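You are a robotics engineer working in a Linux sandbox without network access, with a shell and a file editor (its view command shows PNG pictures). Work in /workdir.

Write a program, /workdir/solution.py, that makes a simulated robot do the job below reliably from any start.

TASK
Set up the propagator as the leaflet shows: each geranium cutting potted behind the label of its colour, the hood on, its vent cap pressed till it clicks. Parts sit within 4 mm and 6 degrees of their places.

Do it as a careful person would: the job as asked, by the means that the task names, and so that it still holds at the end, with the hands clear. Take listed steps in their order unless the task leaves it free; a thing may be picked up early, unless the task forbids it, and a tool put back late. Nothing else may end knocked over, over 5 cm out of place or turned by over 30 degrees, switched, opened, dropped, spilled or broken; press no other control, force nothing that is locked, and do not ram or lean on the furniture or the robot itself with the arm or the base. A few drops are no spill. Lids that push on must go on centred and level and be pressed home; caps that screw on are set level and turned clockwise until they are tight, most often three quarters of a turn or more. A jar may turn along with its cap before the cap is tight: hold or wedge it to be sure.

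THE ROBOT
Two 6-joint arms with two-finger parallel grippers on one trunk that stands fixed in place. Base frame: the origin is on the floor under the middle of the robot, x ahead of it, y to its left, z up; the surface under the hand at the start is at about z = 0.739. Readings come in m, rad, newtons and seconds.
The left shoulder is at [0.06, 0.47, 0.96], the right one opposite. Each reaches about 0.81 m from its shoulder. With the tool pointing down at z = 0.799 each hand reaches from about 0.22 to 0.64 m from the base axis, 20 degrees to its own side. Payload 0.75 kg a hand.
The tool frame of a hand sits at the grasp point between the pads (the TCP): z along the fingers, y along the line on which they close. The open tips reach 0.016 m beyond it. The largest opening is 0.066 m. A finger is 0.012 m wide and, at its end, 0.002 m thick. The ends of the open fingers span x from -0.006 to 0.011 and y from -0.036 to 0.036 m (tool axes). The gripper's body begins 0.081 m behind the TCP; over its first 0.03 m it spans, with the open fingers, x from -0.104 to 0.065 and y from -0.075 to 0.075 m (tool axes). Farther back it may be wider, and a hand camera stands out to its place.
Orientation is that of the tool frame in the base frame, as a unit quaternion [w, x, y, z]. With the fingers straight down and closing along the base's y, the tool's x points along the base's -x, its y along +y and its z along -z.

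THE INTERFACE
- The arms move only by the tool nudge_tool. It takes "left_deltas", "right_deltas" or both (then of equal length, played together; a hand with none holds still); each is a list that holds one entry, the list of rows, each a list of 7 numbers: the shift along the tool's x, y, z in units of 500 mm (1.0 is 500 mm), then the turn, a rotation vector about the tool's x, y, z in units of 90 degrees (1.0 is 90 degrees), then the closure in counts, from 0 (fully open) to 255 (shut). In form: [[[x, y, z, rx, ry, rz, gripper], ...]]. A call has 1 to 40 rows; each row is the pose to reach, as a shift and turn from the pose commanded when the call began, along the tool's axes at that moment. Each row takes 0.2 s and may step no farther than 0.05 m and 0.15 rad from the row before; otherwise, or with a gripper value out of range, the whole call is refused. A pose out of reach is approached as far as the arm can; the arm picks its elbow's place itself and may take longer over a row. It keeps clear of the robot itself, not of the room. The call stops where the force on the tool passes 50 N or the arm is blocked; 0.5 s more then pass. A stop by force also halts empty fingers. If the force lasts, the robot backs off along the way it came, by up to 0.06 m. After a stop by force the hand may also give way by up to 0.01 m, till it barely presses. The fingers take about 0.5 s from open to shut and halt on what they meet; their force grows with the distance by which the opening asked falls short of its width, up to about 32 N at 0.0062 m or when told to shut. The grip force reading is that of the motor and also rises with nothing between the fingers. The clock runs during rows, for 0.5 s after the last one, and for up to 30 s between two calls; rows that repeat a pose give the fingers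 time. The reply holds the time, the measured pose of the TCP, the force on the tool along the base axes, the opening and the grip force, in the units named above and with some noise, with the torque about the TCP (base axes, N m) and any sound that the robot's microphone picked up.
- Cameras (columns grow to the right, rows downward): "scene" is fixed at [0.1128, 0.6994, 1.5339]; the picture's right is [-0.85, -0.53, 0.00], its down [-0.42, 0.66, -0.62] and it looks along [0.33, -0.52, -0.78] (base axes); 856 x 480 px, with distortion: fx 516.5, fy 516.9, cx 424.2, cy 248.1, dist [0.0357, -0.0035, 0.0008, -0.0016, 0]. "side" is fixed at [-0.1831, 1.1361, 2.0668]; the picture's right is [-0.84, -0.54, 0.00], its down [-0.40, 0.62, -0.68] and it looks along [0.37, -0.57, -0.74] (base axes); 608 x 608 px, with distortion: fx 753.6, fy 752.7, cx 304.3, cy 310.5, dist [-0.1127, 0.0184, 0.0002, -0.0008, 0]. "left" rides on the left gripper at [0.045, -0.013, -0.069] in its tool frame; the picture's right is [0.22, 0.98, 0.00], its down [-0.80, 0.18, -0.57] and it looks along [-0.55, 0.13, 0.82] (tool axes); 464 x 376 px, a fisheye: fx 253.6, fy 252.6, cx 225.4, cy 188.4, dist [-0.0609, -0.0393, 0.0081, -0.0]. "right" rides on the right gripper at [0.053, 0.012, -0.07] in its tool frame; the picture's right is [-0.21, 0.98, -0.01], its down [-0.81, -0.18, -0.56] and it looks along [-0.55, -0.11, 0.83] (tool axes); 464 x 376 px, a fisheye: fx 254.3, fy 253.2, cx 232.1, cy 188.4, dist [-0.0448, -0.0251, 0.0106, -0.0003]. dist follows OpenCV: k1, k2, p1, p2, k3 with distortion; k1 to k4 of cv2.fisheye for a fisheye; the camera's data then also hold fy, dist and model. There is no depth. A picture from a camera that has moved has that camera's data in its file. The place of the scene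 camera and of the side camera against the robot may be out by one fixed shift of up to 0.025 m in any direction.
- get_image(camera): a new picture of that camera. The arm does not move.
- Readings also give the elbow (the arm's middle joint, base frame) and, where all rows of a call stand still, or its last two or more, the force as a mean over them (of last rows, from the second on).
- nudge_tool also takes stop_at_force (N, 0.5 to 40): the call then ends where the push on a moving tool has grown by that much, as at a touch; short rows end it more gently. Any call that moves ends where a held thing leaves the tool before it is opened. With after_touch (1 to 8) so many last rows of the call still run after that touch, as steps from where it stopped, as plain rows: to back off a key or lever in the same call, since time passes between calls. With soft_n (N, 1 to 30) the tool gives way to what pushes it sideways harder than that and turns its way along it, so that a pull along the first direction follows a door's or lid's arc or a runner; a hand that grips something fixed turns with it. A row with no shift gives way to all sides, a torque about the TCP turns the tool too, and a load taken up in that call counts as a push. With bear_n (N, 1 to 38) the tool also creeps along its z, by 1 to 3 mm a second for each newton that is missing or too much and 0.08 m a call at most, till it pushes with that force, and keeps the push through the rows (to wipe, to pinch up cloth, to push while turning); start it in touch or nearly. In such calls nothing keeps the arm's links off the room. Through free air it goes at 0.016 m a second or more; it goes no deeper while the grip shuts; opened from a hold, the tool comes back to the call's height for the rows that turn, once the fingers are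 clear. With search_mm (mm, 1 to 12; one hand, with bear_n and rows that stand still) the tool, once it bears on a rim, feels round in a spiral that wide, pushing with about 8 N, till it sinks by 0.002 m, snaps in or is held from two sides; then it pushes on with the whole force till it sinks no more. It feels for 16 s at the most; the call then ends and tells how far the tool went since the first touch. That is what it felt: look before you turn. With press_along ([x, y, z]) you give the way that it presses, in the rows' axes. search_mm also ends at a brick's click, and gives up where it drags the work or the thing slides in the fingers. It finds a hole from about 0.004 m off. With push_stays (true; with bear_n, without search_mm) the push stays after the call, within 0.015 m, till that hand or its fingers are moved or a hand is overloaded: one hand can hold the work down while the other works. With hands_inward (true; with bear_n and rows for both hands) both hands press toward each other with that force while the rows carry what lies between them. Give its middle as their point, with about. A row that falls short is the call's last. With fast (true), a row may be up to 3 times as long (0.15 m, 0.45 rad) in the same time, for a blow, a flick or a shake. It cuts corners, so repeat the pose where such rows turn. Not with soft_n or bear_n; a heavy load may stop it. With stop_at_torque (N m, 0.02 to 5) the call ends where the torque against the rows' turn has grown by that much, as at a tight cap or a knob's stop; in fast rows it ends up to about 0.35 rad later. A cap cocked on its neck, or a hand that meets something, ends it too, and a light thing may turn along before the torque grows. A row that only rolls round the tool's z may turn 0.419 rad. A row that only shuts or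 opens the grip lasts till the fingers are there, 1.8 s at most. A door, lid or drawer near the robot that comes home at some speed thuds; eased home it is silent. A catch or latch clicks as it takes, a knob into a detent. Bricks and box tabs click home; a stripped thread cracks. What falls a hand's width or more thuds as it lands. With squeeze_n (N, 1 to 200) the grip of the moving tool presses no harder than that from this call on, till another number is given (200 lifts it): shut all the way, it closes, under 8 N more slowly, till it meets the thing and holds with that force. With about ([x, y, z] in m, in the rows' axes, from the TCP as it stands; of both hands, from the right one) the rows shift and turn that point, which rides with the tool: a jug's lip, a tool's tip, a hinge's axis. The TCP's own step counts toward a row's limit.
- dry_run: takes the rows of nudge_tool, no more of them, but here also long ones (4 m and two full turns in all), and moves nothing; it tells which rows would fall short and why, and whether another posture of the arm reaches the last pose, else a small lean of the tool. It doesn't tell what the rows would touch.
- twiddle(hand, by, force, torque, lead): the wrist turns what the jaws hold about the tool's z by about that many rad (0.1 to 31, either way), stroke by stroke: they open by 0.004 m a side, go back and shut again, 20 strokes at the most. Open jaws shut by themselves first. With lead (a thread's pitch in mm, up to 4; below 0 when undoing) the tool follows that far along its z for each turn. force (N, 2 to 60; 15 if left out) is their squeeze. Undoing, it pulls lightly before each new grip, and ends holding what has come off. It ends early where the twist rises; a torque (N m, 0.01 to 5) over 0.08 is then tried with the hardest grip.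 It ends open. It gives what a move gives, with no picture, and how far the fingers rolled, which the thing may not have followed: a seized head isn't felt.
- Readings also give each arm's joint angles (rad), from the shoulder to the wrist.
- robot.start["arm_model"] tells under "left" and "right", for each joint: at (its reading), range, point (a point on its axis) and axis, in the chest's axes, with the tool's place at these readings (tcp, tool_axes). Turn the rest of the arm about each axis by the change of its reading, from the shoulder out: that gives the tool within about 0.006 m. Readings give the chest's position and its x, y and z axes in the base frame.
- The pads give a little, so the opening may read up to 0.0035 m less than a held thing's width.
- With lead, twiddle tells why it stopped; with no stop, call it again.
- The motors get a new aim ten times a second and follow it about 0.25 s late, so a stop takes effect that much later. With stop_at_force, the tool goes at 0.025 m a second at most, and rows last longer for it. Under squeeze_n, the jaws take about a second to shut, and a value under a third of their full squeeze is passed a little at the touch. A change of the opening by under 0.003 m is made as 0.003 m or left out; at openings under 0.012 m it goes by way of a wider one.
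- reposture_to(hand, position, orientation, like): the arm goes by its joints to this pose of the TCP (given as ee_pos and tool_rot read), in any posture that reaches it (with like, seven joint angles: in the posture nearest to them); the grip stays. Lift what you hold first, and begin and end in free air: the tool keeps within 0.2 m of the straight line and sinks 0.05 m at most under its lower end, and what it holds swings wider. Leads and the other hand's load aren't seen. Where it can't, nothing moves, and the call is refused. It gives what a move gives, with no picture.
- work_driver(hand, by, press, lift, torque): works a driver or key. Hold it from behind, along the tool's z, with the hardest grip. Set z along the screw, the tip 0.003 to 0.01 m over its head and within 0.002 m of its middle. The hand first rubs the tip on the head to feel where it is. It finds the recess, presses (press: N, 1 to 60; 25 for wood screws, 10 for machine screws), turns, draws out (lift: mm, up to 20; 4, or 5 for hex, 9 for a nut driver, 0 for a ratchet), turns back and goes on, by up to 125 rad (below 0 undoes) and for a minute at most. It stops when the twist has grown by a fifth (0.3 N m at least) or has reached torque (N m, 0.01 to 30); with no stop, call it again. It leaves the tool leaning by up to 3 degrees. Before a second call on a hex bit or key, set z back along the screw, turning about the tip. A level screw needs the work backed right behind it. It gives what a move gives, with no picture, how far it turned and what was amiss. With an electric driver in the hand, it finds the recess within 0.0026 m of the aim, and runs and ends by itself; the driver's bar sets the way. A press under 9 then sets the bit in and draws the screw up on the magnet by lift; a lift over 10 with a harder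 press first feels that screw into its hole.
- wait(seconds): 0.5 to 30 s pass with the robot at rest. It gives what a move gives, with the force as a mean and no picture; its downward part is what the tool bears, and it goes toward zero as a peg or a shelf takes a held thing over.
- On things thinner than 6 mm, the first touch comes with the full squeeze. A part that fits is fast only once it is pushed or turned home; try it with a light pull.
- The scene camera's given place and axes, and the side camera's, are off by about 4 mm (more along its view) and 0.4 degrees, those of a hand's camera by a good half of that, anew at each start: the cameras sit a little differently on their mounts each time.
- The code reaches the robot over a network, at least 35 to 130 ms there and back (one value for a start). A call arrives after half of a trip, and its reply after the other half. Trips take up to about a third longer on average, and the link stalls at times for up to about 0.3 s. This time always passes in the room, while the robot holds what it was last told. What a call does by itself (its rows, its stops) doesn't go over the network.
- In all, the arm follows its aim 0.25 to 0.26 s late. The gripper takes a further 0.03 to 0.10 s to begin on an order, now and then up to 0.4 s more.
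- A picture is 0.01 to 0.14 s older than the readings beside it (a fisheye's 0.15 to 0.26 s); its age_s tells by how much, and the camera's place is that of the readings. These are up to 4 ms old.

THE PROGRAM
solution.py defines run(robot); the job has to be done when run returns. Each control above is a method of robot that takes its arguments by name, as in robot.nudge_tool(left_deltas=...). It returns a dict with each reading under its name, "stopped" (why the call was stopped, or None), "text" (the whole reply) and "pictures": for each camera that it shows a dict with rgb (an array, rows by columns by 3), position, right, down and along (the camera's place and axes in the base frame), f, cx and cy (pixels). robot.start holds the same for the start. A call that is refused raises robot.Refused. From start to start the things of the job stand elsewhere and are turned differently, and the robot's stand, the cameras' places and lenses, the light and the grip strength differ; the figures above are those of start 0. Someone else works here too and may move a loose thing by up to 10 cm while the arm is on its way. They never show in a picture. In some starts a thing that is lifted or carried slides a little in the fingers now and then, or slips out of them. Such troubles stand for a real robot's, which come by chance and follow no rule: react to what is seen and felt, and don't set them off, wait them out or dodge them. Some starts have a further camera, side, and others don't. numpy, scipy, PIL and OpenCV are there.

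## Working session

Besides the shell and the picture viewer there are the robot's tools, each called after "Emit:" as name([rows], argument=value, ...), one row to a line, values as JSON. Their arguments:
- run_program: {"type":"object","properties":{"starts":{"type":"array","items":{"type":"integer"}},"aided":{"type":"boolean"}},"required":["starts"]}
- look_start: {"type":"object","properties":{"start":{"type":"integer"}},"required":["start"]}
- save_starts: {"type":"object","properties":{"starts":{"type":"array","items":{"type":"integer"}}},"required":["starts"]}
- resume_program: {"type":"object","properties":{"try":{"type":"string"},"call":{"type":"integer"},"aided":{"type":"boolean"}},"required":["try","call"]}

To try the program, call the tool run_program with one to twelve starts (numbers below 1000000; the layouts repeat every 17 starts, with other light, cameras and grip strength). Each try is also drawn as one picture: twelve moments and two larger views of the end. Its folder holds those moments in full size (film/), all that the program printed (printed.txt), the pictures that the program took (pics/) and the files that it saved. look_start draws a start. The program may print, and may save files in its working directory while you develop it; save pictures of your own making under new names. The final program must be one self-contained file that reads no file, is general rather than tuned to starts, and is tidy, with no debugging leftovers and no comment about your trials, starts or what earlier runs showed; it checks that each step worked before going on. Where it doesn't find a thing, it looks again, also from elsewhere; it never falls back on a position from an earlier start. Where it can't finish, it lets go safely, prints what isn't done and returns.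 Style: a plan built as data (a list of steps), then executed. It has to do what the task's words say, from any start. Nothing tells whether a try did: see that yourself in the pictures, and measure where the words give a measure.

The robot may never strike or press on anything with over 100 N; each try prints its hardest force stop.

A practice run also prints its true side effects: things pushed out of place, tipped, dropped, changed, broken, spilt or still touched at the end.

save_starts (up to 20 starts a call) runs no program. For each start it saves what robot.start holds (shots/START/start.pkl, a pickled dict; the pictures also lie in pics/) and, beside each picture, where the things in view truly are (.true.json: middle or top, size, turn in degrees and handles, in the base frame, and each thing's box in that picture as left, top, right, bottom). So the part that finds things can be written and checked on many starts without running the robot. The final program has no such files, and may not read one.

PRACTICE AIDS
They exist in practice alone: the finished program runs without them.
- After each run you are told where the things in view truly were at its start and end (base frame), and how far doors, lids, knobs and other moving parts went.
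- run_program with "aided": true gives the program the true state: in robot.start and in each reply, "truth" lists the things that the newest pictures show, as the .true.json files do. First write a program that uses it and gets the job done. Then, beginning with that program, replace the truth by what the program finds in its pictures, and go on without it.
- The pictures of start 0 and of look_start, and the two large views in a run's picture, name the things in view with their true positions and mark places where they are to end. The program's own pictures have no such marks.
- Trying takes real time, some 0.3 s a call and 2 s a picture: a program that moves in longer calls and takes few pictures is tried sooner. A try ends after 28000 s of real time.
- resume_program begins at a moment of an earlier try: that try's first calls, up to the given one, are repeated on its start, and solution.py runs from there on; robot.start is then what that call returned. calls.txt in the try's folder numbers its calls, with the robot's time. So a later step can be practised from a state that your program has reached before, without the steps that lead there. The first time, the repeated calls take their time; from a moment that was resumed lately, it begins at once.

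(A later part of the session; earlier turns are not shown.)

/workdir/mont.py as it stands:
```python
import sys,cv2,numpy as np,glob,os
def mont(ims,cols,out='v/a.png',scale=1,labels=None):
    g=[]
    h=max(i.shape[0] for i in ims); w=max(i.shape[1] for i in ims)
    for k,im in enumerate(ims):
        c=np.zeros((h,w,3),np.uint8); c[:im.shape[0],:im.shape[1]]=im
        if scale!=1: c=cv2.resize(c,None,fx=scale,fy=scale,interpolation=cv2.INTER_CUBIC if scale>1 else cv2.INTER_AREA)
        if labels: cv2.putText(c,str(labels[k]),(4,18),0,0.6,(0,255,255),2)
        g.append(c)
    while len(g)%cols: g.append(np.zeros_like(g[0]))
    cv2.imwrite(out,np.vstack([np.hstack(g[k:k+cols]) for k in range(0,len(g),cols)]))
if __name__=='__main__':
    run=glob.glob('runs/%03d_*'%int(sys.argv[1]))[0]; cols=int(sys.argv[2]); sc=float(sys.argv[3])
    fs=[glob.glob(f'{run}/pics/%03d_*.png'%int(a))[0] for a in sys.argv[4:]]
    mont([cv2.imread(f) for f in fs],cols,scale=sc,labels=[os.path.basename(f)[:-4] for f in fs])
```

Emit:
run_program(starts=[280,281,282,283,284,285,287,288])

```text
start 280: the program ran to its end; ended at 1057 s after 580 calls; force stops 0; side effects: none; picture: runs/082_start280/film.png
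truly, at the start (base frame, m): propagator base middle [0.537, 0.151, 0.762], turned -90.0 degrees; pot grid middle [0.384, 0.166, 0.743], turned -97.0 degrees; clay pot middle [0.356, 0.36, 0.765], turned -90.0 degrees; red geranium cutting middle [0.401, -0.03, 0.788], turned -103.0 degrees; red plant label middle [0.613, 0.432, 0.775], turned 109.0 degrees; clay pot middle [0.425, 0.476, 0.765], turned -78.0 degrees; white geranium cutting middle [0.32, -0.027, 0.788], turned -85.0 degrees; white plant label middle [0.581, 0.517, 0.775], turned -67.0 degrees; clay pot middle [0.457, 0.401, 0.765], turned -93.0 degrees; pink geranium cutting middle [0.478, -0.196, 0.788], turned -89.0 degrees; pink plant label middle [0.584, 0.476, 0.775], turned 113.0 degrees; clay pot middle [0.495, 0.511, 0.765], turned -89.0 degrees; purple geranium cutting middle [0.494, -0.058, 0.788], turned -66.0 degrees; purple plant label middle [0.61, 0.377, 0.775], turned -76.0 degrees; clear hood middle [0.68, 0.169, 0.795], turned -89.0 degrees; vent cap middle [0.533, -0.093, 0.748], turned -109.0 degrees
truly, at the end (base frame, m): propagator base middle [0.536, 0.153, 0.762], turned -91.0 degrees; pot grid middle [0.537, 0.154, 0.77], turned -91.0 degrees; clay pot middle [0.549, 0.185, 0.772], turned -76.0 degrees; red geranium cutting middle [0.547, 0.253, 0.8], turned -85.0 degrees; red plant label middle [0.502, 0.253, 0.777], turned 88.0 degrees; clay pot middle [0.55, 0.252, 0.772], turned -124.0 degrees; white geranium cutting middle [0.548, 0.186, 0.8], turned -86.0 degrees; white plant label middle [0.502, 0.187, 0.777], turned -91.0 degrees; clay pot middle [0.545, 0.054, 0.772], turned 103.0 degrees; pink geranium cutting middle [0.548, 0.122, 0.8], turned -65.0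 degrees; pink plant label middle [0.5, 0.121, 0.777], turned 89.0 degrees; clay pot middle [0.547, 0.12, 0.772], turned -179.0 degrees; purple geranium cutting middle [0.546, 0.054, 0.8], turned -35.0 degrees; purple plant label middle [0.499, 0.056, 0.777], turned -91.0 degrees; clear hood middle [0.534, 0.154, 0.834], turned -91.0 degrees; vent cap middle [0.532, 0.067, 0.877], turned -53.0 degrees
The propagator is set up.

start 281: the program ran to its end; ended at 1040 s after 583 calls; force stops 0; side effects: none; picture: runs/082_start281/film.png
truly, at the start (base frame, m): propagator base middle [0.507, 0.241, 0.755], turned 85.0 degrees; pot grid middle [0.345, 0.245, 0.736], turned -83.0 degrees; clay pot middle [0.319, 0.462, 0.757], turned -67.0 degrees; red geranium cutting middle [0.329, -0.041, 0.781], turned -112.0 degrees; red plant label middle [0.572, 0.559, 0.767], turned -100.0 degrees; clay pot middle [0.324, 0.543, 0.757], turned -119.0 degrees; white geranium cutting middle [0.517, -0.061, 0.781], turned -80.0 degrees; white plant label middle [0.584, 0.592, 0.767], turned 73.0 degrees; clay pot middle [0.41, 0.453, 0.757], turned -68.0 degrees; pink geranium cutting middle [0.373, 0.06, 0.781], turned -72.0 degrees; pink plant label middle [0.547, 0.467, 0.767], turned 67.0 degrees; clay pot middle [0.471, 0.561, 0.757], turned 5.0 degrees; purple geranium cutting middle [0.449, 0.035, 0.781], turned -86.0 degrees; purple plant label middle [0.579, 0.512, 0.767], turned -98.0 degrees; clear hood middle [0.666, 0.295, 0.788], turned -86.0 degrees; vent cap middle [0.576, -0.008, 0.741], turned -74.0 degrees
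truly, at the end (base frame, m): propagator base middle [0.512, 0.238, 0.755], turned 85.0 degrees; pot grid middle [0.513, 0.238, 0.763], turned -95.0 degrees; clay pot middle [0.521, 0.204, 0.765], turned 156.0 degrees; red geranium cutting middle [0.53, 0.338, 0.793], turned -115.0 degrees; red plant label middle [0.484, 0.341, 0.77], turned 85.0 degrees; clay pot middle [0.532, 0.336, 0.765], turned 161.0 degrees; white geranium cutting middle [0.526, 0.268, 0.793], turned 80.0 degrees; white plant label middle [0.48, 0.274, 0.77], turned 85.0 degrees; clay pot middle [0.526, 0.27, 0.765], turned -27.0 degrees; pink geranium cutting middle [0.521, 0.203, 0.793], turned -105.0 degrees; pink plant label middle [0.474, 0.207, 0.77], turned -95.0 degrees; clay pot middle [0.515, 0.138, 0.765], turned -28.0 degrees; purple geranium cutting middle [0.517, 0.137, 0.793], turned -104.0 degrees; purple plant label middle [0.469, 0.142, 0.77], turned 85.0 degrees; clear hood middle [0.51, 0.239, 0.827], turned -95.0 degrees; vent cap middle [0.503, 0.151, 0.871], turned -78.0 degrees
The propagator is set up.

start 282: the program ran to its end; ended at 1095 s after 582 calls; force stops 0; side effects: none; picture: runs/082_start282/film.png
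truly, at the start (base frame, m): propagator base middle [0.55, 0.129, 0.756], turned -97.0 degrees; pot grid middle [0.407, 0.144, 0.737], turned -92.0 degrees; clay pot middle [0.41, 0.353, 0.759], turned -81.0 degrees; red geranium cutting middle [0.5, -0.144, 0.782], turned -102.0 degrees; red plant label middle [0.589, 0.413, 0.768], turned 92.0 degrees; clay pot middle [0.392, 0.48, 0.759], turned -84.0 degrees; white geranium cutting middle [0.363, -0.103, 0.782], turned -72.0 degrees; white plant label middle [0.578, 0.356, 0.768], turned 101.0 degrees; clay pot middle [0.5, 0.374, 0.759], turned -87.0 degrees; pink geranium cutting middle [0.464, -0.091, 0.782], turned -57.0 degrees; pink plant label middle [0.585, 0.509, 0.768], turned 92.0 degrees; clay pot middle [0.515, 0.463, 0.759], turned -105.0 degrees; purple geranium cutting middle [0.418, -0.165, 0.782], turned -74.0 degrees; purple plant label middle [0.596, 0.468, 0.768], turned 94.0 degrees; clear hood middle [0.688, 0.081, 0.789], turned -96.0 degrees; vent cap middle [0.628, -0.131, 0.742], turned -46.0 degrees
truly, at the end (base frame, m): propagator base middle [0.55, 0.13, 0.756], turned -98.0 degrees; pot grid middle [0.551, 0.129, 0.764], turned -98.0 degrees; clay pot middle [0.549, 0.031, 0.766], turned -162.0 degrees; red geranium cutting middle [0.573, 0.227, 0.794], turned -122.0 degrees; red plant label middle [0.529, 0.231, 0.771], turned -98.0 degrees; clay pot middle [0.575, 0.226, 0.766], turned 43.0 degrees; white geranium cutting middle [0.565, 0.159, 0.794], turned 1.0 degrees; white plant label middle [0.519, 0.167, 0.771], turned 82.0 degrees; clay pot middle [0.566, 0.161, 0.766], turned 147.0 degrees; pink geranium cutting middle [0.555, 0.098, 0.794], turned 10.0 degrees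; pink plant label middle [0.511, 0.102, 0.771], turned 82.0 degrees; clay pot middle [0.557, 0.096, 0.766], turned 129.0 degrees; purple geranium cutting middle [0.549, 0.03, 0.794], turned -115.0 degrees; purple plant label middle [0.502, 0.037, 0.771], turned 82.0 degrees; clear hood middle [0.549, 0.13, 0.828], turned -98.0 degrees; vent cap middle [0.537, 0.044, 0.871], turned -11.0 degrees
The propagator is set up.

start 283: the program ran to its end; ended at 917 s after 526 calls; force stops 0; side effects: none; picture: runs/082_start283/film.png
truly, at the start (base frame, m): propagator base middle [0.47, 0.264, 0.767], turned -93.0 degrees; pot grid middle [0.338, 0.278, 0.748], turned -93.0 degrees; clay pot middle [0.327, 0.462, 0.769], turned -95.0 degrees; red geranium cutting middle [0.345, 0.097, 0.792], turned -58.0 degrees; red plant label middle [0.536, 0.499, 0.778], turned 62.0 degrees; clay pot middle [0.379, 0.615, 0.769], turned -52.0 degrees; white geranium cutting middle [0.464, -0.004, 0.792], turned -7.0 degrees; white plant label middle [0.569, 0.632, 0.778], turned -110.0 degrees; clay pot middle [0.446, 0.476, 0.769], turned -101.0 degrees; pink geranium cutting middle [0.345, -0.073, 0.792], turned -54.0 degrees; pink plant label middle [0.536, 0.542, 0.778], turned -110.0 degrees; clay pot middle [0.437, 0.549, 0.769], turned -92.0 degrees; purple geranium cutting middle [0.494, 0.083, 0.792], turned -53.0 degrees; purple plant label middle [0.535, 0.585, 0.778], turned 74.0 degrees; clear hood middle [0.623, 0.299, 0.798], turned -89.0 degrees; vent cap middle [0.64, 0.12, 0.753], turned -86.0 degrees
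truly, at the end (base frame, m): propagator base middle [0.471, 0.265, 0.767], turned -94.0 degrees; pot grid middle [0.47, 0.265, 0.774], turned -93.0 degrees; clay pot middle [0.488, 0.359, 0.776], turned -37.0 degrees; red geranium cutting middle [0.485, 0.358, 0.803], turned -108.0 degrees; red plant label middle [0.442, 0.362, 0.781], turned 87.0 degrees; clay pot middle [0.481, 0.232, 0.776], turned -140.0 degrees; white geranium cutting middle [0.485, 0.293, 0.803], turned 115.0 degrees; white plant label middle [0.437, 0.298, 0.781], turned 87.0 degrees; clay pot middle [0.484, 0.295, 0.776], turned -147.0 degrees; pink geranium cutting middle [0.479, 0.232, 0.803], turned 50.0 degrees; pink plant label middle [0.435, 0.235, 0.781], turned 87.0 degrees; clay pot middle [0.476, 0.169, 0.776], turned -85.0 degrees; purple geranium cutting middle [0.479, 0.17, 0.803], turned -58.0 degrees; purple plant label middle [0.429, 0.172, 0.781], turned -93.0 degrees; clear hood middle [0.47, 0.265, 0.836], turned -94.0 degrees; vent cap middle [0.464, 0.181, 0.877], turned -90.0 degrees
The propagator is set up.

start 284: the program ran to its end; ended at 983 s after 573 calls; force stops 0; side effects: none; picture: runs/082_start284/film.png
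truly, at the start (base frame, m): propagator base middle [0.462, 0.284, 0.769], turned -93.0 degrees; pot grid middle [0.33, 0.271, 0.75], turned -90.0 degrees; clay pot middle [0.314, 0.502, 0.771], turned -50.0 degrees; red geranium cutting middle [0.431, 0.078, 0.795], turned -110.0 degrees; red plant label middle [0.513, 0.591, 0.781], turned 104.0 degrees; clay pot middle [0.325, 0.627, 0.771], turned -125.0 degrees; white geranium cutting middle [0.375, -0.056, 0.795], turned -69.0 degrees; white plant label middle [0.519, 0.556, 0.781], turned -84.0 degrees; clay pot middle [0.428, 0.509, 0.771], turned -71.0 degrees; pink geranium cutting middle [0.326, 0.095, 0.795], turned -103.0 degrees; pink plant label middle [0.557, 0.508, 0.781], turned 89.0 degrees; clay pot middle [0.419, 0.651, 0.771], turned -97.0 degrees; purple geranium cutting middle [0.509, -0.007, 0.795], turned -64.0 degrees; purple plant label middle [0.517, 0.662, 0.781], turned -80.0 degrees; clear hood middle [0.636, 0.318, 0.802], turned -91.0 degrees; vent cap middle [0.642, 0.119, 0.755], turned -88.0 degrees
truly, at the end (base frame, m): propagator base middle [0.466, 0.282, 0.769], turned -93.0 degrees; pot grid middle [0.466, 0.282, 0.777], turned -93.0 degrees; clay pot middle [0.472, 0.184, 0.779], turned -110.0 degrees; red geranium cutting middle [0.481, 0.375, 0.806], turned -16.0 degrees; red plant label middle [0.435, 0.382, 0.784], turned -93.0 degrees; clay pot middle [0.476, 0.249, 0.779], turned 142.0 degrees; white geranium cutting middle [0.48, 0.312, 0.806], turned 47.0 degrees; white plant label middle [0.433, 0.316, 0.784], turned 87.0 degrees; clay pot middle [0.479, 0.314, 0.779], turned -43.0 degrees; pink geranium cutting middle [0.476, 0.25, 0.806], turned -123.0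 degrees; pink plant label middle [0.429, 0.252, 0.784], turned 87.0 degrees; clay pot middle [0.482, 0.379, 0.779], turned -83.0 degrees; purple geranium cutting middle [0.473, 0.185, 0.806], turned 27.0 degrees; purple plant label middle [0.426, 0.185, 0.784], turned 87.0 degrees; clear hood middle [0.464, 0.282, 0.84], turned -93.0 degrees; vent cap middle [0.46, 0.195, 0.883], turned -93.0 degrees
seat hood: the left arm was stopped: stopped in row 8 (left hand): the held thing left the tool; the commanded pose is now the measured one
seat hood: the left arm was stopped: stopped in row 6 (left hand): the held thing left the tool; the commanded pose is now the measured one
The propagator is set up.

start 285: the program ran to its end; ended at 1085 s after 588 calls; force stops 0; side effects: none; picture: runs/082_start285/film.png
truly, at the start (base frame, m): propagator base middle [0.53, 0.136, 0.77], turned -87.0 degrees; pot grid middle [0.391, 0.117, 0.75], turned -83.0 degrees; clay pot middle [0.342, 0.332, 0.772], turned -90.0 degrees; red geranium cutting middle [0.423, -0.221, 0.796], turned -96.0 degrees; red plant label middle [0.586, 0.482, 0.782], turned 118.0 degrees; clay pot middle [0.325, 0.423, 0.772], turned -70.0 degrees; white geranium cutting middle [0.582, -0.089, 0.796], turned -103.0 degrees; white plant label middle [0.566, 0.45, 0.782], turned 104.0 degrees; clay pot middle [0.438, 0.348, 0.772], turned -87.0 degrees; pink geranium cutting middle [0.434, -0.091, 0.796], turned 150.0 degrees; pink plant label middle [0.605, 0.41, 0.782], turned 106.0 degrees; clay pot middle [0.516, 0.391, 0.772], turned -85.0 degrees; purple geranium cutting middle [0.519, -0.21, 0.796], turned -86.0 degrees; purple plant label middle [0.601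, 0.361, 0.782], turned 112.0 degrees; clear hood middle [0.688, 0.1, 0.803], turned -95.0 degrees; vent cap middle [0.666, -0.158, 0.755], turned 43.0 degrees
truly, at the end (base frame, m): propagator base middle [0.523, 0.142, 0.77], turned -87.0 degrees; pot grid middle [0.524, 0.141, 0.778], turned -87.0 degrees; clay pot middle [0.534, 0.176, 0.78], turned -71.0 degrees; red geranium cutting middle [0.527, 0.244, 0.808], turned -108.0 degrees; red plant label middle [0.482, 0.241, 0.785], turned 93.0 degrees; clay pot middle [0.537, 0.108, 0.78], turned -54.0 degrees; white geranium cutting middle [0.532, 0.177, 0.808], turned -84.0 degrees; white plant label middle [0.485, 0.174, 0.785], turned 93.0 degrees; clay pot middle [0.54, 0.04, 0.78], turned -161.0 degrees; pink geranium cutting middle [0.537, 0.106, 0.808], turned -165.0 degrees; pink plant label middle [0.488, 0.106, 0.785], turned 93.0 degrees; clay pot middle [0.53, 0.244, 0.78], turned -129.0 degrees; purple geranium cutting middle [0.543, 0.04, 0.808], turned -110.0 degrees; purple plant label middle [0.491, 0.037, 0.785], turned 93.0 degrees; clear hood middle [0.524, 0.143, 0.843], turned -87.0 degrees; vent cap middle [0.528, 0.053, 0.888], turned 46.0 degrees
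The propagator is set up.

start 287: the program ran to its end; ended at 1056 s after 582 calls; force stops 0; side effects: none; picture: runs/082_start287/film.png
truly, at the start (base frame, m): propagator base middle [0.488, 0.087, 0.768], turned 95.0 degrees; pot grid middle [0.334, 0.103, 0.749], turned -89.0 degrees; clay pot middle [0.316, 0.305, 0.771], turned -75.0 degrees; red geranium cutting middle [0.384, -0.209, 0.794], turned -177.0 degrees; red plant label middle [0.549, 0.495, 0.781], turned -72.0 degrees; clay pot middle [0.354, 0.438, 0.771], turned -89.0 degrees; white geranium cutting middle [0.543, -0.199, 0.794], turned -89.0 degrees; white plant label middle [0.576, 0.412, 0.781], turned 106.0 degrees; clay pot middle [0.443, 0.357, 0.771], turned -86.0 degrees; pink geranium cutting middle [0.372, -0.084, 0.794], turned 138.0 degrees; pink plant label middle [0.604, 0.363, 0.781], turned -73.0 degrees; clay pot middle [0.483, 0.458, 0.771], turned -89.0 degrees; purple geranium cutting middle [0.485, -0.109, 0.794], turned -101.0 degrees; purple plant label middle [0.596, 0.437, 0.781], turned 112.0 degrees; clear hood middle [0.652, 0.129, 0.801], turned -85.0 degrees; vent cap middle [0.651, -0.135, 0.754], turned -95.0 degrees
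truly, at the end (base frame, m): propagator base middle [0.484, 0.094, 0.768], turned 94.0 degrees; pot grid middle [0.485, 0.094, 0.776], turned -86.0 degrees; clay pot middle [0.489, 0.193, 0.778], turned -101.0 degrees; red geranium cutting middle [0.487, 0.196, 0.806], turned -158.0 degrees; red plant label middle [0.442, 0.189, 0.783], turned -86.0 degrees; clay pot middle [0.498, 0.061, 0.778], turned 35.0 degrees; white geranium cutting middle [0.492, 0.128, 0.806], turned -37.0 degrees; white plant label middle [0.447, 0.124, 0.783], turned 94.0 degrees; clay pot middle [0.503, -0.004, 0.778], turned -154.0 degrees; pink geranium cutting middle [0.499, 0.06, 0.806], turned 151.0 degrees; pink plant label middle [0.452, 0.059, 0.783], turned -86.0 degrees; clay pot middle [0.494, 0.127, 0.778], turned -131.0 degrees; purple geranium cutting middle [0.503, -0.005, 0.806], turned -115.0 degrees; purple plant label middle [0.456, -0.007, 0.783], turned 94.0 degrees; clear hood middle [0.485, 0.094, 0.84], turned -86.0 degrees; vent cap middle [0.491, 0.008, 0.883], turned -74.0 degrees
The propagator is set up.

start 288: the program ran to its end; ended at 1131 s after 622 calls; force stops 0; side effects: none; picture: runs/082_start288/film.png
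truly, at the start (base frame, m): propagator base middle [0.465, 0.279, 0.758], turned -87.0 degrees; pot grid middle [0.329, 0.276, 0.739], turned -91.0 degrees; clay pot middle [0.259, 0.513, 0.761], turned -116.0 degrees; red geranium cutting middle [0.447, 0.05, 0.785], turned -64.0 degrees; red plant label middle [0.587, 0.574, 0.771], turned -73.0 degrees; clay pot middle [0.306, 0.613, 0.761], turned -84.0 degrees; white geranium cutting middle [0.492, -0.059, 0.785], turned 46.0 degrees; white plant label middle [0.607, 0.665, 0.771], turned 96.0 degrees; clay pot middle [0.425, 0.513, 0.761], turned -88.0 degrees; pink geranium cutting middle [0.367, 0.084, 0.785], turned -124.0 degrees; pink plant label middle [0.58, 0.627, 0.771], turned -84.0 degrees; clay pot middle [0.451, 0.592, 0.761], turned -101.0 degrees; purple geranium cutting middle [0.332, -0.05, 0.785], turned -113.0 degrees; purple plant label middle [0.588, 0.525, 0.771], turned -99.0 degrees; clear hood middle [0.607, 0.292, 0.792], turned -86.0 degrees; vent cap middle [0.597, 0.077, 0.744], turned -53.0 degrees
truly, at the end (base frame, m): propagator base middle [0.471, 0.27, 0.758], turned -89.0 degrees; pot grid middle [0.472, 0.271, 0.767], turned -89.0 degrees; clay pot middle [0.484, 0.238, 0.769], turned -85.0 degrees; red geranium cutting middle [0.481, 0.369, 0.797], turned -56.0 degrees; red plant label middle [0.434, 0.37, 0.774], turned -89.0 degrees; clay pot middle [0.487, 0.171, 0.769], turned -157.0 degrees; white geranium cutting middle [0.483, 0.306, 0.797], turned -177.0 degrees; white plant label middle [0.434, 0.303, 0.774], turned -89.0 degrees; clay pot middle [0.482, 0.304, 0.769], turned -85.0 degrees; pink geranium cutting middle [0.486, 0.239, 0.797], turned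 -102.0 degrees; pink plant label middle [0.436, 0.236, 0.774], turned 91.0 degrees; clay pot middle [0.482, 0.371, 0.769], turned -69.0 degrees; purple geranium cutting middle [0.489, 0.172, 0.797], turned -1.0 degrees; purple plant label middle [0.438, 0.169, 0.774], turned 91.0 degrees; clear hood middle [0.47, 0.271, 0.831], turned -89.0 degrees; vent cap middle [0.472, 0.182, 0.875], turned -35.0 degrees
The propagator is set up.
```

View /workdir/runs/082_start284/film.png

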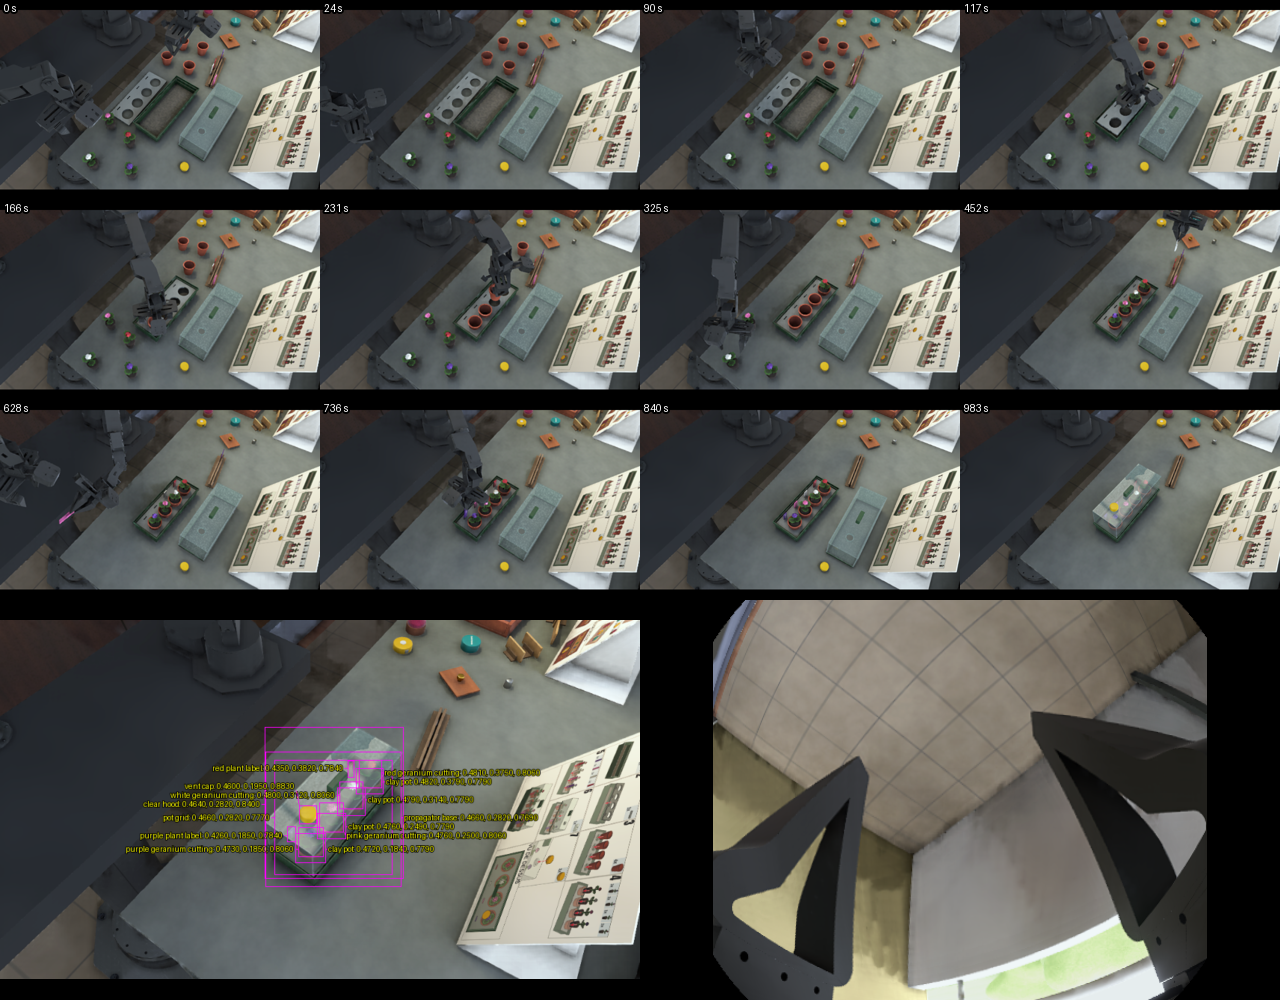

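Emit:
run_program(starts=[289,290,291,292,293,294,295,296,337])

```text
start 289: the program ran to its end; ended at 1031 s after 553 calls; force stops 0; side effects: none; picture: runs/083_start289/film.png
truly, at the start (base frame, m): propagator base middle [0.521, 0.179, 0.761], turned -89.0 degrees; pot grid middle [0.385, 0.17, 0.743], turned -91.0 degrees; clay pot middle [0.334, 0.381, 0.764], turned -134.0 degrees; red geranium cutting middle [0.476, -0.03, 0.787], turned -19.0 degrees; red plant label middle [0.62, 0.561, 0.774], turned 104.0 degrees; clay pot middle [0.301, 0.502, 0.764], turned 80.0 degrees; white geranium cutting middle [0.393, -0.042, 0.787], turned -107.0 degrees; white plant label middle [0.614, 0.422, 0.774], turned 94.0 degrees; clay pot middle [0.456, 0.371, 0.764], turned -86.0 degrees; pink geranium cutting middle [0.405, -0.129, 0.787], turned -169.0 degrees; pink plant label middle [0.594, 0.471, 0.774], turned 94.0 degrees; clay pot middle [0.46, 0.485, 0.764], turned 160.0 degrees; purple geranium cutting middle [0.467, -0.141, 0.787], turned -83.0 degrees; purple plant label middle [0.592, 0.518, 0.774], turned 99.0 degrees; clear hood middle [0.677, 0.097, 0.794], turned -92.0 degrees; vent cap middle [0.609, -0.155, 0.748], turned -110.0 degrees
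truly, at the end (base frame, m): propagator base middle [0.519, 0.179, 0.761], turned -88.0 degrees; pot grid middle [0.519, 0.18, 0.77], turned -89.0 degrees; clay pot middle [0.527, 0.277, 0.771], turned 154.0 degrees; red geranium cutting middle [0.525, 0.275, 0.798], turned -43.0 degrees; red plant label middle [0.482, 0.275, 0.776], turned 92.0 degrees; clay pot middle [0.531, 0.148, 0.771], turned 98.0 degrees; white geranium cutting middle [0.53, 0.213, 0.798], turned -135.0 degrees; white plant label middle [0.484, 0.211, 0.776], turned -88.0 degrees; clay pot middle [0.533, 0.083, 0.771], turned -69.0 degrees; pink geranium cutting middle [0.531, 0.149, 0.798], turned -71.0 degrees; pink plant label middle [0.485, 0.146, 0.776], turned 91.0 degrees; clay pot middle [0.529, 0.213, 0.771], turned 118.0 degrees; purple geranium cutting middle [0.534, 0.082, 0.798], turned -126.0 degrees; purple plant label middle [0.485, 0.082, 0.776], turned 91.0 degrees; clear hood middle [0.518, 0.18, 0.832], turned -88.0 degrees; vent cap middle [0.52, 0.095, 0.874], turned -64.0 degrees
The propagator is set up.

start 290: the program ran to its end; ended at 1105 s after 579 calls; force stops 0; side effects: none; picture: runs/083_start290/film.png
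truly, at the start (base frame, m): propagator base middle [0.487, 0.141, 0.773], turned -90.0 degrees; pot grid middle [0.352, 0.152, 0.753], turned -92.0 degrees; clay pot middle [0.358, 0.352, 0.775], turned -127.0 degrees; red geranium cutting middle [0.442, -0.067, 0.8], turned -118.0 degrees; red plant label middle [0.563, 0.482, 0.785], turned 73.0 degrees; clay pot middle [0.291, 0.507, 0.775], turned -98.0 degrees; white geranium cutting middle [0.356, -0.17, 0.8], turned -126.0 degrees; white plant label middle [0.532, 0.391, 0.785], turned 93.0 degrees; clay pot middle [0.456, 0.343, 0.775], turned -71.0 degrees; pink geranium cutting middle [0.362, -0.034, 0.8], turned -134.0 degrees; pink plant label middle [0.564, 0.428, 0.785], turned 82.0 degrees; clay pot middle [0.396, 0.481, 0.775], turned -118.0 degrees; purple geranium cutting middle [0.472, -0.187, 0.8], turned -43.0 degrees; purple plant label middle [0.531, 0.343, 0.785], turned 88.0 degrees; clear hood middle [0.65, 0.07, 0.807], turned -83.0 degrees; vent cap middle [0.601, -0.119, 0.758], turned -98.0 degrees
truly, at the end (base frame, m): propagator base middle [0.482, 0.141, 0.773], turned -91.0 degrees; pot grid middle [0.483, 0.14, 0.781], turned -91.0 degrees; clay pot middle [0.494, 0.107, 0.783], turned -112.0 degrees; red geranium cutting middle [0.493, 0.243, 0.812], turned -110.0 degrees; red plant label middle [0.447, 0.243, 0.788], turned -91.0 degrees; clay pot middle [0.496, 0.243, 0.783], turned -171.0 degrees; white geranium cutting middle [0.494, 0.174, 0.812], turned -31.0 degrees; white plant label middle [0.446, 0.176, 0.788], turned 89.0 degrees; clay pot middle [0.493, 0.039, 0.783], turned 167.0 degrees; pink geranium cutting middle [0.495, 0.107, 0.812], turned -145.0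 degrees; pink plant label middle [0.445, 0.108, 0.788], turned -91.0 degrees; clay pot middle [0.495, 0.175, 0.783], turned -177.0 degrees; purple geranium cutting middle [0.495, 0.04, 0.812], turned -72.0 degrees; purple plant label middle [0.444, 0.039, 0.788], turned 89.0 degrees; clear hood middle [0.482, 0.142, 0.847], turned -91.0 degrees; vent cap middle [0.48, 0.053, 0.891], turned -24.0 degrees
The propagator is set up.

start 291: the program ran to its end; ended at 999 s after 556 calls; force stops 0; side effects: none; picture: runs/083_start291/film.png
truly, at the start (base frame, m): propagator base middle [0.464, 0.041, 0.754], turned -107.0 degrees; pot grid middle [0.318, 0.101, 0.736], turned 88.0 degrees; clay pot middle [0.323, 0.297, 0.756], turned -73.0 degrees; red geranium cutting middle [0.358, -0.245, 0.779], turned -78.0 degrees; red plant label middle [0.52, 0.389, 0.767], turned 125.0 degrees; clay pot middle [0.33, 0.394, 0.756], turned -100.0 degrees; white geranium cutting middle [0.407, -0.302, 0.779], turned -90.0 degrees; white plant label middle [0.532, 0.357, 0.767], turned 115.0 degrees; clay pot middle [0.439, 0.252, 0.756], turned -93.0 degrees; pink geranium cutting middle [0.45, -0.211, 0.779], turned -113.0 degrees; pink plant label middle [0.574, 0.324, 0.767], turned 101.0 degrees; clay pot middle [0.414, 0.328, 0.756], turned -80.0 degrees; purple geranium cutting middle [0.327, -0.085, 0.779], turned -99.0 degrees; purple plant label middle [0.586, 0.269, 0.767], turned 113.0 degrees; clear hood middle [0.616, 0.019, 0.786], turned -101.0 degrees; vent cap middle [0.536, -0.202, 0.741], turned -103.0 degrees
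truly, at the end (base frame, m): propagator base middle [0.463, 0.047, 0.754], turned -108.0 degrees; pot grid middle [0.463, 0.048, 0.762], turned -108.0 degrees; clay pot middle [0.483, 0.075, 0.764], turned 57.0 degrees; red geranium cutting middle [0.503, 0.132, 0.79], turned 15.0 degrees; red plant label middle [0.459, 0.149, 0.769], turned 72.0 degrees; clay pot middle [0.503, 0.135, 0.764], turned 30.0 degrees; white geranium cutting middle [0.484, 0.076, 0.79], turned -125.0 degrees; white plant label middle [0.439, 0.089, 0.769], turned 72.0 degrees; clay pot middle [0.464, 0.014, 0.764], turned 101.0 degrees; pink geranium cutting middle [0.463, 0.016, 0.79], turned -75.0 degrees; pink plant label middle [0.42, 0.028, 0.769], turned 72.0 degrees; clay pot middle [0.444, -0.046, 0.764], turned -51.0 degrees; purple geranium cutting middle [0.445, -0.047, 0.79], turned -95.0 degrees; purple plant label middle [0.401, -0.032, 0.769], turned 72.0 degrees; clear hood middle [0.463, 0.046, 0.823], turned -108.0 degrees; vent cap middle [0.437, -0.034, 0.865], turned -91.0 degrees
The propagator is set up.

start 292: the program ran to its end; ended at 1065 s after 587 calls; force stops 0; side effects: none; picture: runs/083_start292/film.png
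truly, at the start (base frame, m): propagator base middle [0.501, 0.128, 0.769], turned -86.0 degrees; pot grid middle [0.356, 0.111, 0.75], turned -91.0 degrees; clay pot middle [0.33, 0.309, 0.772], turned -77.0 degrees; red geranium cutting middle [0.485, -0.154, 0.795], turned -123.0 degrees; red plant label middle [0.605, 0.401, 0.782], turned -133.0 degrees; clay pot middle [0.325, 0.464, 0.772], turned -55.0 degrees; white geranium cutting middle [0.424, -0.177, 0.795], turned -61.0 degrees; white plant label middle [0.535, 0.327, 0.782], turned 51.0 degrees; clay pot middle [0.459, 0.365, 0.772], turned -165.0 degrees; pink geranium cutting middle [0.434, -0.094, 0.795], turned -73.0 degrees; pink plant label middle [0.556, 0.372, 0.782], turned -123.0 degrees; clay pot middle [0.43, 0.452, 0.772], turned -85.0 degrees; purple geranium cutting middle [0.344, -0.085, 0.795], turned -105.0 degrees; purple plant label middle [0.627, 0.437, 0.782], turned 62.0 degrees; clear hood middle [0.652, 0.111, 0.802], turned -86.0 degrees; vent cap middle [0.632, -0.142, 0.755], turned -84.0 degrees
truly, at the end (base frame, m): propagator base middle [0.501, 0.125, 0.769], turned -86.0 degrees; pot grid middle [0.502, 0.125, 0.778], turned -86.0 degrees; clay pot middle [0.516, 0.093, 0.779], turned -131.0 degrees; red geranium cutting middle [0.507, 0.229, 0.807], turned 178.0 degrees; red plant label middle [0.458, 0.222, 0.784], turned 94.0 degrees; clay pot middle [0.52, 0.027, 0.779], turned 51.0 degrees; white geranium cutting middle [0.513, 0.16, 0.807], turned 139.0 degrees; white plant label middle [0.464, 0.155, 0.784], turned -86.0 degrees; clay pot middle [0.506, 0.225, 0.779], turned 154.0 degrees; pink geranium cutting middle [0.514, 0.093, 0.807], turned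 23.0 degrees; pink plant label middle [0.468, 0.09, 0.784], turned 94.0 degrees; clay pot middle [0.511, 0.159, 0.779], turned -108.0 degrees; purple geranium cutting middle [0.524, 0.026, 0.807], turned -66.0 degrees; purple plant label middle [0.473, 0.024, 0.784], turned -86.0 degrees; clear hood middle [0.501, 0.125, 0.841], turned -86.0 degrees; vent cap middle [0.507, 0.038, 0.885], turned -81.0 degrees
The propagator is set up.

start 293: the program ran to its end; ended at 926 s after 541 calls; force stops 0; side effects: none; picture: runs/083_start293/film.png
truly, at the start (base frame, m): propagator base middle [0.498, 0.326, 0.77], turned -90.0 degrees; pot grid middle [0.343, 0.315, 0.751], turned -80.0 degrees; clay pot middle [0.319, 0.504, 0.773], turned -102.0 degrees; red geranium cutting middle [0.331, -0.015, 0.797], turned -77.0 degrees; red plant label middle [0.506, 0.606, 0.783], turned 116.0 degrees; clay pot middle [0.36, 0.658, 0.773], turned -126.0 degrees; white geranium cutting middle [0.311, 0.111, 0.797], turned -89.0 degrees; white plant label middle [0.476, 0.71, 0.783], turned -66.0 degrees; clay pot middle [0.389, 0.531, 0.773], turned -64.0 degrees; pink geranium cutting middle [0.501, -0.02, 0.797], turned -75.0 degrees; pink plant label middle [0.538, 0.594, 0.783], turned -59.0 degrees; clay pot middle [0.433, 0.6, 0.773], turned -79.0 degrees; purple geranium cutting middle [0.447, 0.103, 0.797], turned 85.0 degrees; purple plant label middle [0.511, 0.667, 0.783], turned 101.0 degrees; clear hood middle [0.643, 0.279, 0.804], turned -87.0 degrees; vent cap middle [0.623, 0.06, 0.756], turned -81.0 degrees
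truly, at the end (base frame, m): propagator base middle [0.5, 0.324, 0.77], turned -91.0 degrees; pot grid middle [0.499, 0.324, 0.779], turned -91.0 degrees; clay pot middle [0.511, 0.29, 0.781], turned -72.0 degrees; red geranium cutting middle [0.516, 0.423, 0.809], turned 48.0 degrees; red plant label middle [0.463, 0.426, 0.786], turned -91.0 degrees; clay pot middle [0.51, 0.222, 0.781], turned -170.0 degrees; white geranium cutting middle [0.51, 0.36, 0.809], turned -101.0 degrees; white plant label middle [0.463, 0.359, 0.786], turned 89.0 degrees; clay pot middle [0.512, 0.358, 0.781], turned -48.0 degrees; pink geranium cutting middle [0.509, 0.29, 0.809], turned 22.0 degrees; pink plant label middle [0.461, 0.29, 0.786], turned -91.0 degrees; clay pot middle [0.513, 0.426, 0.781], turned -49.0 degrees; purple geranium cutting middle [0.509, 0.223, 0.809], turned 60.0 degrees; purple plant label middle [0.46, 0.222, 0.786], turned -91.0 degrees; clear hood middle [0.499, 0.324, 0.844], turned -91.0 degrees; vent cap middle [0.498, 0.234, 0.889], turned -65.0 degrees
seat grid: the grid is not where it was
The propagator is set up.

start 294: the program ran to its end; ended at 999 s after 564 calls; force stops 0; side effects: none; picture: runs/083_start294/film.png
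truly, at the start (base frame, m): propagator base middle [0.487, 0.284, 0.768], turned -88.0 degrees; pot grid middle [0.322, 0.308, 0.75], turned -88.0 degrees; clay pot middle [0.279, 0.504, 0.771], turned -72.0 degrees; red geranium cutting middle [0.509, 0.084, 0.794], turned -85.0 degrees; red plant label middle [0.643, 0.616, 0.78], turned -86.0 degrees; clay pot middle [0.261, 0.619, 0.771], turned -59.0 degrees; white geranium cutting middle [0.295, 0.108, 0.794], turned -36.0 degrees; white plant label middle [0.637, 0.559, 0.78], turned -94.0 degrees; clay pot middle [0.438, 0.483, 0.771], turned -105.0 degrees; pink geranium cutting middle [0.333, -0.028, 0.794], turned -130.0 degrees; pink plant label middle [0.637, 0.521, 0.78], turned -81.0 degrees; clay pot middle [0.372, 0.581, 0.771], turned -121.0 degrees; purple geranium cutting middle [0.502, 0.006, 0.794], turned -120.0 degrees; purple plant label middle [0.643, 0.697, 0.78], turned -81.0 degrees; clear hood middle [0.641, 0.293, 0.801], turned -77.0 degrees; vent cap middle [0.58, 0.117, 0.755], turned 37.0 degrees
truly, at the end (base frame, m): propagator base middle [0.487, 0.285, 0.768], turned -89.0 degrees; pot grid middle [0.488, 0.285, 0.776], turned -89.0 degrees; clay pot middle [0.5, 0.253, 0.778], turned -146.0 degrees; red geranium cutting middle [0.495, 0.383, 0.805], turned -99.0 degrees; red plant label middle [0.451, 0.38, 0.783], turned -89.0 degrees; clay pot middle [0.502, 0.188, 0.778], turned -177.0 degrees; white geranium cutting middle [0.497, 0.318, 0.805], turned -34.0 degrees; white plant label middle [0.453, 0.316, 0.783], turned -89.0 degrees; clay pot middle [0.497, 0.382, 0.778], turned 3.0 degrees; pink geranium cutting middle [0.501, 0.253, 0.805], turned -138.0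 degrees; pink plant label middle [0.454, 0.252, 0.783], turned 91.0 degrees; clay pot middle [0.498, 0.318, 0.778], turned -87.0 degrees; purple geranium cutting middle [0.504, 0.189, 0.805], turned -26.0 degrees; purple plant label middle [0.454, 0.187, 0.783], turned 91.0 degrees; clear hood middle [0.486, 0.286, 0.839], turned -89.0 degrees; vent cap middle [0.488, 0.2, 0.881], turned -170.0 degrees
The propagator is set up.

start 295: the program ran to its end; ended at 1045 s after 574 calls; force stops 0; side effects: none; picture: runs/083_start295/film.png
truly, at the start (base frame, m): propagator base middle [0.47, 0.286, 0.759], turned -75.0 degrees; pot grid middle [0.337, 0.275, 0.74], turned 102.0 degrees; clay pot middle [0.337, 0.467, 0.762], turned -82.0 degrees; red geranium cutting middle [0.473, 0.032, 0.786], turned -52.0 degrees; red plant label middle [0.551, 0.569, 0.772], turned 81.0 degrees; clay pot middle [0.301, 0.648, 0.762], turned -80.0 degrees; white geranium cutting middle [0.367, 0.056, 0.786], turned -60.0 degrees; white plant label middle [0.495, 0.483, 0.772], turned -113.0 degrees; clay pot middle [0.423, 0.485, 0.762], turned -82.0 degrees; pink geranium cutting middle [0.378, -0.063, 0.786], turned -99.0 degrees; pink plant label middle [0.535, 0.524, 0.772], turned -98.0 degrees; clay pot middle [0.409, 0.609, 0.762], turned -103.0 degrees; purple geranium cutting middle [0.43, -0.025, 0.786], turned 119.0 degrees; purple plant label middle [0.549, 0.623, 0.772], turned -106.0 degrees; clear hood middle [0.651, 0.224, 0.793], turned -75.0 degrees; vent cap middle [0.566, 0.036, 0.745], turned -113.0 degrees
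truly, at the end (base frame, m): propagator base middle [0.472, 0.282, 0.759], turned -76.0 degrees; pot grid middle [0.472, 0.282, 0.768], turned -76.0 degrees; clay pot middle [0.475, 0.318, 0.77], turned -7.0 degrees; red geranium cutting middle [0.461, 0.385, 0.798], turned 112.0 degrees; red plant label middle [0.412, 0.372, 0.775], turned -76.0 degrees; clay pot middle [0.491, 0.253, 0.77], turned -156.0 degrees; white geranium cutting middle [0.474, 0.318, 0.798], turned -68.0 degrees; white plant label middle [0.429, 0.307, 0.775], turned -77.0 degrees; clay pot middle [0.507, 0.187, 0.77], turned -83.0 degrees; pink geranium cutting middle [0.49, 0.254, 0.798], turned -9.0 degrees; pink plant label middle [0.445, 0.241, 0.775], turned 103.0 degrees; clay pot middle [0.46, 0.383, 0.77], turned -163.0 degrees; purple geranium cutting middle [0.507, 0.184, 0.798], turned -148.0 degrees; purple plant label middle [0.461, 0.175, 0.775], turned 104.0 degrees; clear hood middle [0.47, 0.283, 0.832], turned -76.0 degrees; vent cap middle [0.491, 0.196, 0.876], turned -159.0 degrees
The propagator is set up.

start 296: the program ran to its end; ended at 1053 s after 557 calls; force stops 0; side effects: none; picture: runs/083_start296/film.png
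truly, at the start (base frame, m): propagator base middle [0.525, 0.184, 0.766], turned -98.0 degrees; pot grid middle [0.37, 0.246, 0.748], turned -95.0 degrees; clay pot middle [0.394, 0.457, 0.769], turned -109.0 degrees; red geranium cutting middle [0.437, -0.033, 0.792], turned -91.0 degrees; red plant label middle [0.623, 0.457, 0.778], turned 99.0 degrees; clay pot middle [0.413, 0.548, 0.769], turned -86.0 degrees; white geranium cutting middle [0.317, -0.089, 0.792], turned -104.0 degrees; white plant label middle [0.652, 0.425, 0.778], turned 103.0 degrees; clay pot middle [0.475, 0.412, 0.769], turned -104.0 degrees; pink geranium cutting middle [0.335, 0.0, 0.792], turned 158.0 degrees; pink plant label middle [0.645, 0.566, 0.778], turned 103.0 degrees; clay pot middle [0.5, 0.526, 0.769], turned -83.0 degrees; purple geranium cutting middle [0.486, -0.103, 0.792], turned -68.0 degrees; purple plant label middle [0.623, 0.508, 0.778], turned 97.0 degrees; clear hood middle [0.676, 0.164, 0.799], turned -104.0 degrees; vent cap middle [0.519, -0.005, 0.752], turned -93.0 degrees
truly, at the end (base frame, m): propagator base middle [0.527, 0.183, 0.766], turned -98.0 degrees; pot grid middle [0.528, 0.183, 0.774], turned -98.0 degrees; clay pot middle [0.525, 0.085, 0.776], turned 167.0 degrees; red geranium cutting middle [0.554, 0.276, 0.804], turned 35.0 degrees; red plant label middle [0.506, 0.284, 0.781], turned -98.0 degrees; clay pot middle [0.534, 0.149, 0.776], turned 29.0 degrees; white geranium cutting middle [0.544, 0.214, 0.804], turned -127.0 degrees; clay pot middle [0.544, 0.214, 0.776], turned -154.0 degrees; pink geranium cutting middle [0.534, 0.149, 0.804], turned 152.0 degrees; pink plant label middle [0.49, 0.155, 0.781], turned 82.0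 degrees; clay pot middle [0.553, 0.278, 0.776], turned -166.0 degrees; purple geranium cutting middle [0.525, 0.087, 0.804], turned 0.0 degrees; purple plant label middle [0.48, 0.093, 0.781], turned 82.0 degrees; clear hood middle [0.527, 0.183, 0.837], turned -98.0 degrees; vent cap middle [0.514, 0.098, 0.88], turned -84.0 degrees; yellow tape measure middle [0.442, 0.745, 0.753], turned -95.0 degrees
The propagator is set up.

start 337: the program ran to its end; ended at 1405 s after 711 calls; force stops 0; side effects: none; picture: runs/083_start337/film.png
truly, at the start (base frame, m): propagator base middle [0.539, 0.075, 0.765], turned -95.0 degrees; pot grid middle [0.385, 0.098, 0.746], turned -97.0 degrees; clay pot middle [0.366, 0.317, 0.767], turned -80.0 degrees; red geranium cutting middle [0.498, -0.181, 0.791], turned -86.0 degrees; red plant label middle [0.621, 0.424, 0.777], turned -121.0 degrees; clay pot middle [0.422, 0.484, 0.767], turned -57.0 degrees; white geranium cutting middle [0.329, -0.115, 0.791], turned -112.0 degrees; white plant label middle [0.608, 0.365, 0.777], turned 74.0 degrees; clay pot middle [0.495, 0.292, 0.767], turned -91.0 degrees; pink geranium cutting middle [0.449, -0.115, 0.791], turned -119.0 degrees; pink plant label middle [0.559, 0.303, 0.777], turned -95.0 degrees; clay pot middle [0.517, 0.365, 0.767], turned -97.0 degrees; purple geranium cutting middle [0.379, -0.169, 0.791], turned -97.0 degrees; purple plant label middle [0.595, 0.337, 0.777], turned 77.0 degrees; clear hood middle [0.708, 0.061, 0.798], turned -100.0 degrees; vent cap middle [0.556, -0.212, 0.751], turned -136.0 degrees
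truly, at the end (base frame, m): propagator base middle [0.532, 0.067, 0.765], turned -97.0 degrees; pot grid middle [0.532, 0.066, 0.773], turned -97.0 degrees; clay pot middle [0.531, -0.034, 0.775], turned -44.0 degrees; red geranium cutting middle [0.553, 0.164, 0.803], turned -74.0 degrees; red plant label middle [0.509, 0.17, 0.78], turned 83.0 degrees; clay pot middle [0.556, 0.164, 0.775], turned -16.0 degrees; white geranium cutting middle [0.545, 0.098, 0.803], turned -37.0 degrees; white plant label middle [0.5, 0.104, 0.78], turned -97.0 degrees; clay pot middle [0.547, 0.098, 0.775], turned 157.0 degrees; pink geranium cutting middle [0.54, 0.03, 0.803], turned 157.0 degrees; pink plant label middle [0.491, 0.038, 0.78], turned -97.0 degrees; clay pot middle [0.539, 0.032, 0.775], turned -74.0 degrees; purple geranium cutting middle [0.529, -0.035, 0.803], turned 151.0 degrees; purple plant label middle [0.484, -0.028, 0.78], turned 83.0 degrees; clear hood middle [0.531, 0.067, 0.837], turned -97.0 degrees; vent cap middle [0.52, -0.021, 0.881], turned -97.0 degrees
seat red pot: the left arm was stopped: stopped in row 8 (left hand): the held thing left the tool; the commanded pose is now the measured one
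The propagator is set up.
```

```bash
cd /workdir; cat m3.py; ls runs/083_start296/pics | grep png | tail -32 | tr '\n' ' '
```

```text
# m3.py RUN cols scale call call ... : montage by CALL number (nearest get_image at or after)
import sys,glob,os,cv2
from mont import mont
run='runs/'+sys.argv[1]; cols=int(sys.argv[2]); sc=float(sys.argv[3])
calls=[int(l.split()[0]) for l in open(run+'/calls.txt') if 'get_image' in l]
fs=sorted((f for f in glob.glob(run+'/pics/*.png') if not os.path.basename(f).startswith('000')),key=lambda f:int(os.path.basename(f).split('_')[0]))
assert len(fs)==len(calls),(len(fs),len(calls))
sel=[]
for a in sys.argv[4:]:
    lo,hi=(map(int,a.split('-')) if '-' in a else (int(a),int(a)))
    sel+=[k for k,c in enumerate(calls) if lo<=c<=hi and ('-' not in a or 'left' in fs[k] or 'right' in fs[k])]
mont([cv2.imread(fs[k]) for k in sel],cols,scale=sc,labels=[calls[k] for k in sel])
print(len(sel))
475_left.png 477_left.png 492_left.png 494_left.png 498_left.png 500_left.png 503_left.png 506_right.png 509_right.png 511_right.png 516_right.png 519_right.png 526_right.png 530_left.png 532_left.png 534_left.png 536_left.png 539_left.png 541_left.png 547_left.png 552_left.png 563_left.png 565_left.png 567_left.png 570_left.png 572_left.png 578_left.png 581_left.png 584_left.png 593_left.png 595_left.png 609_left.png 
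```

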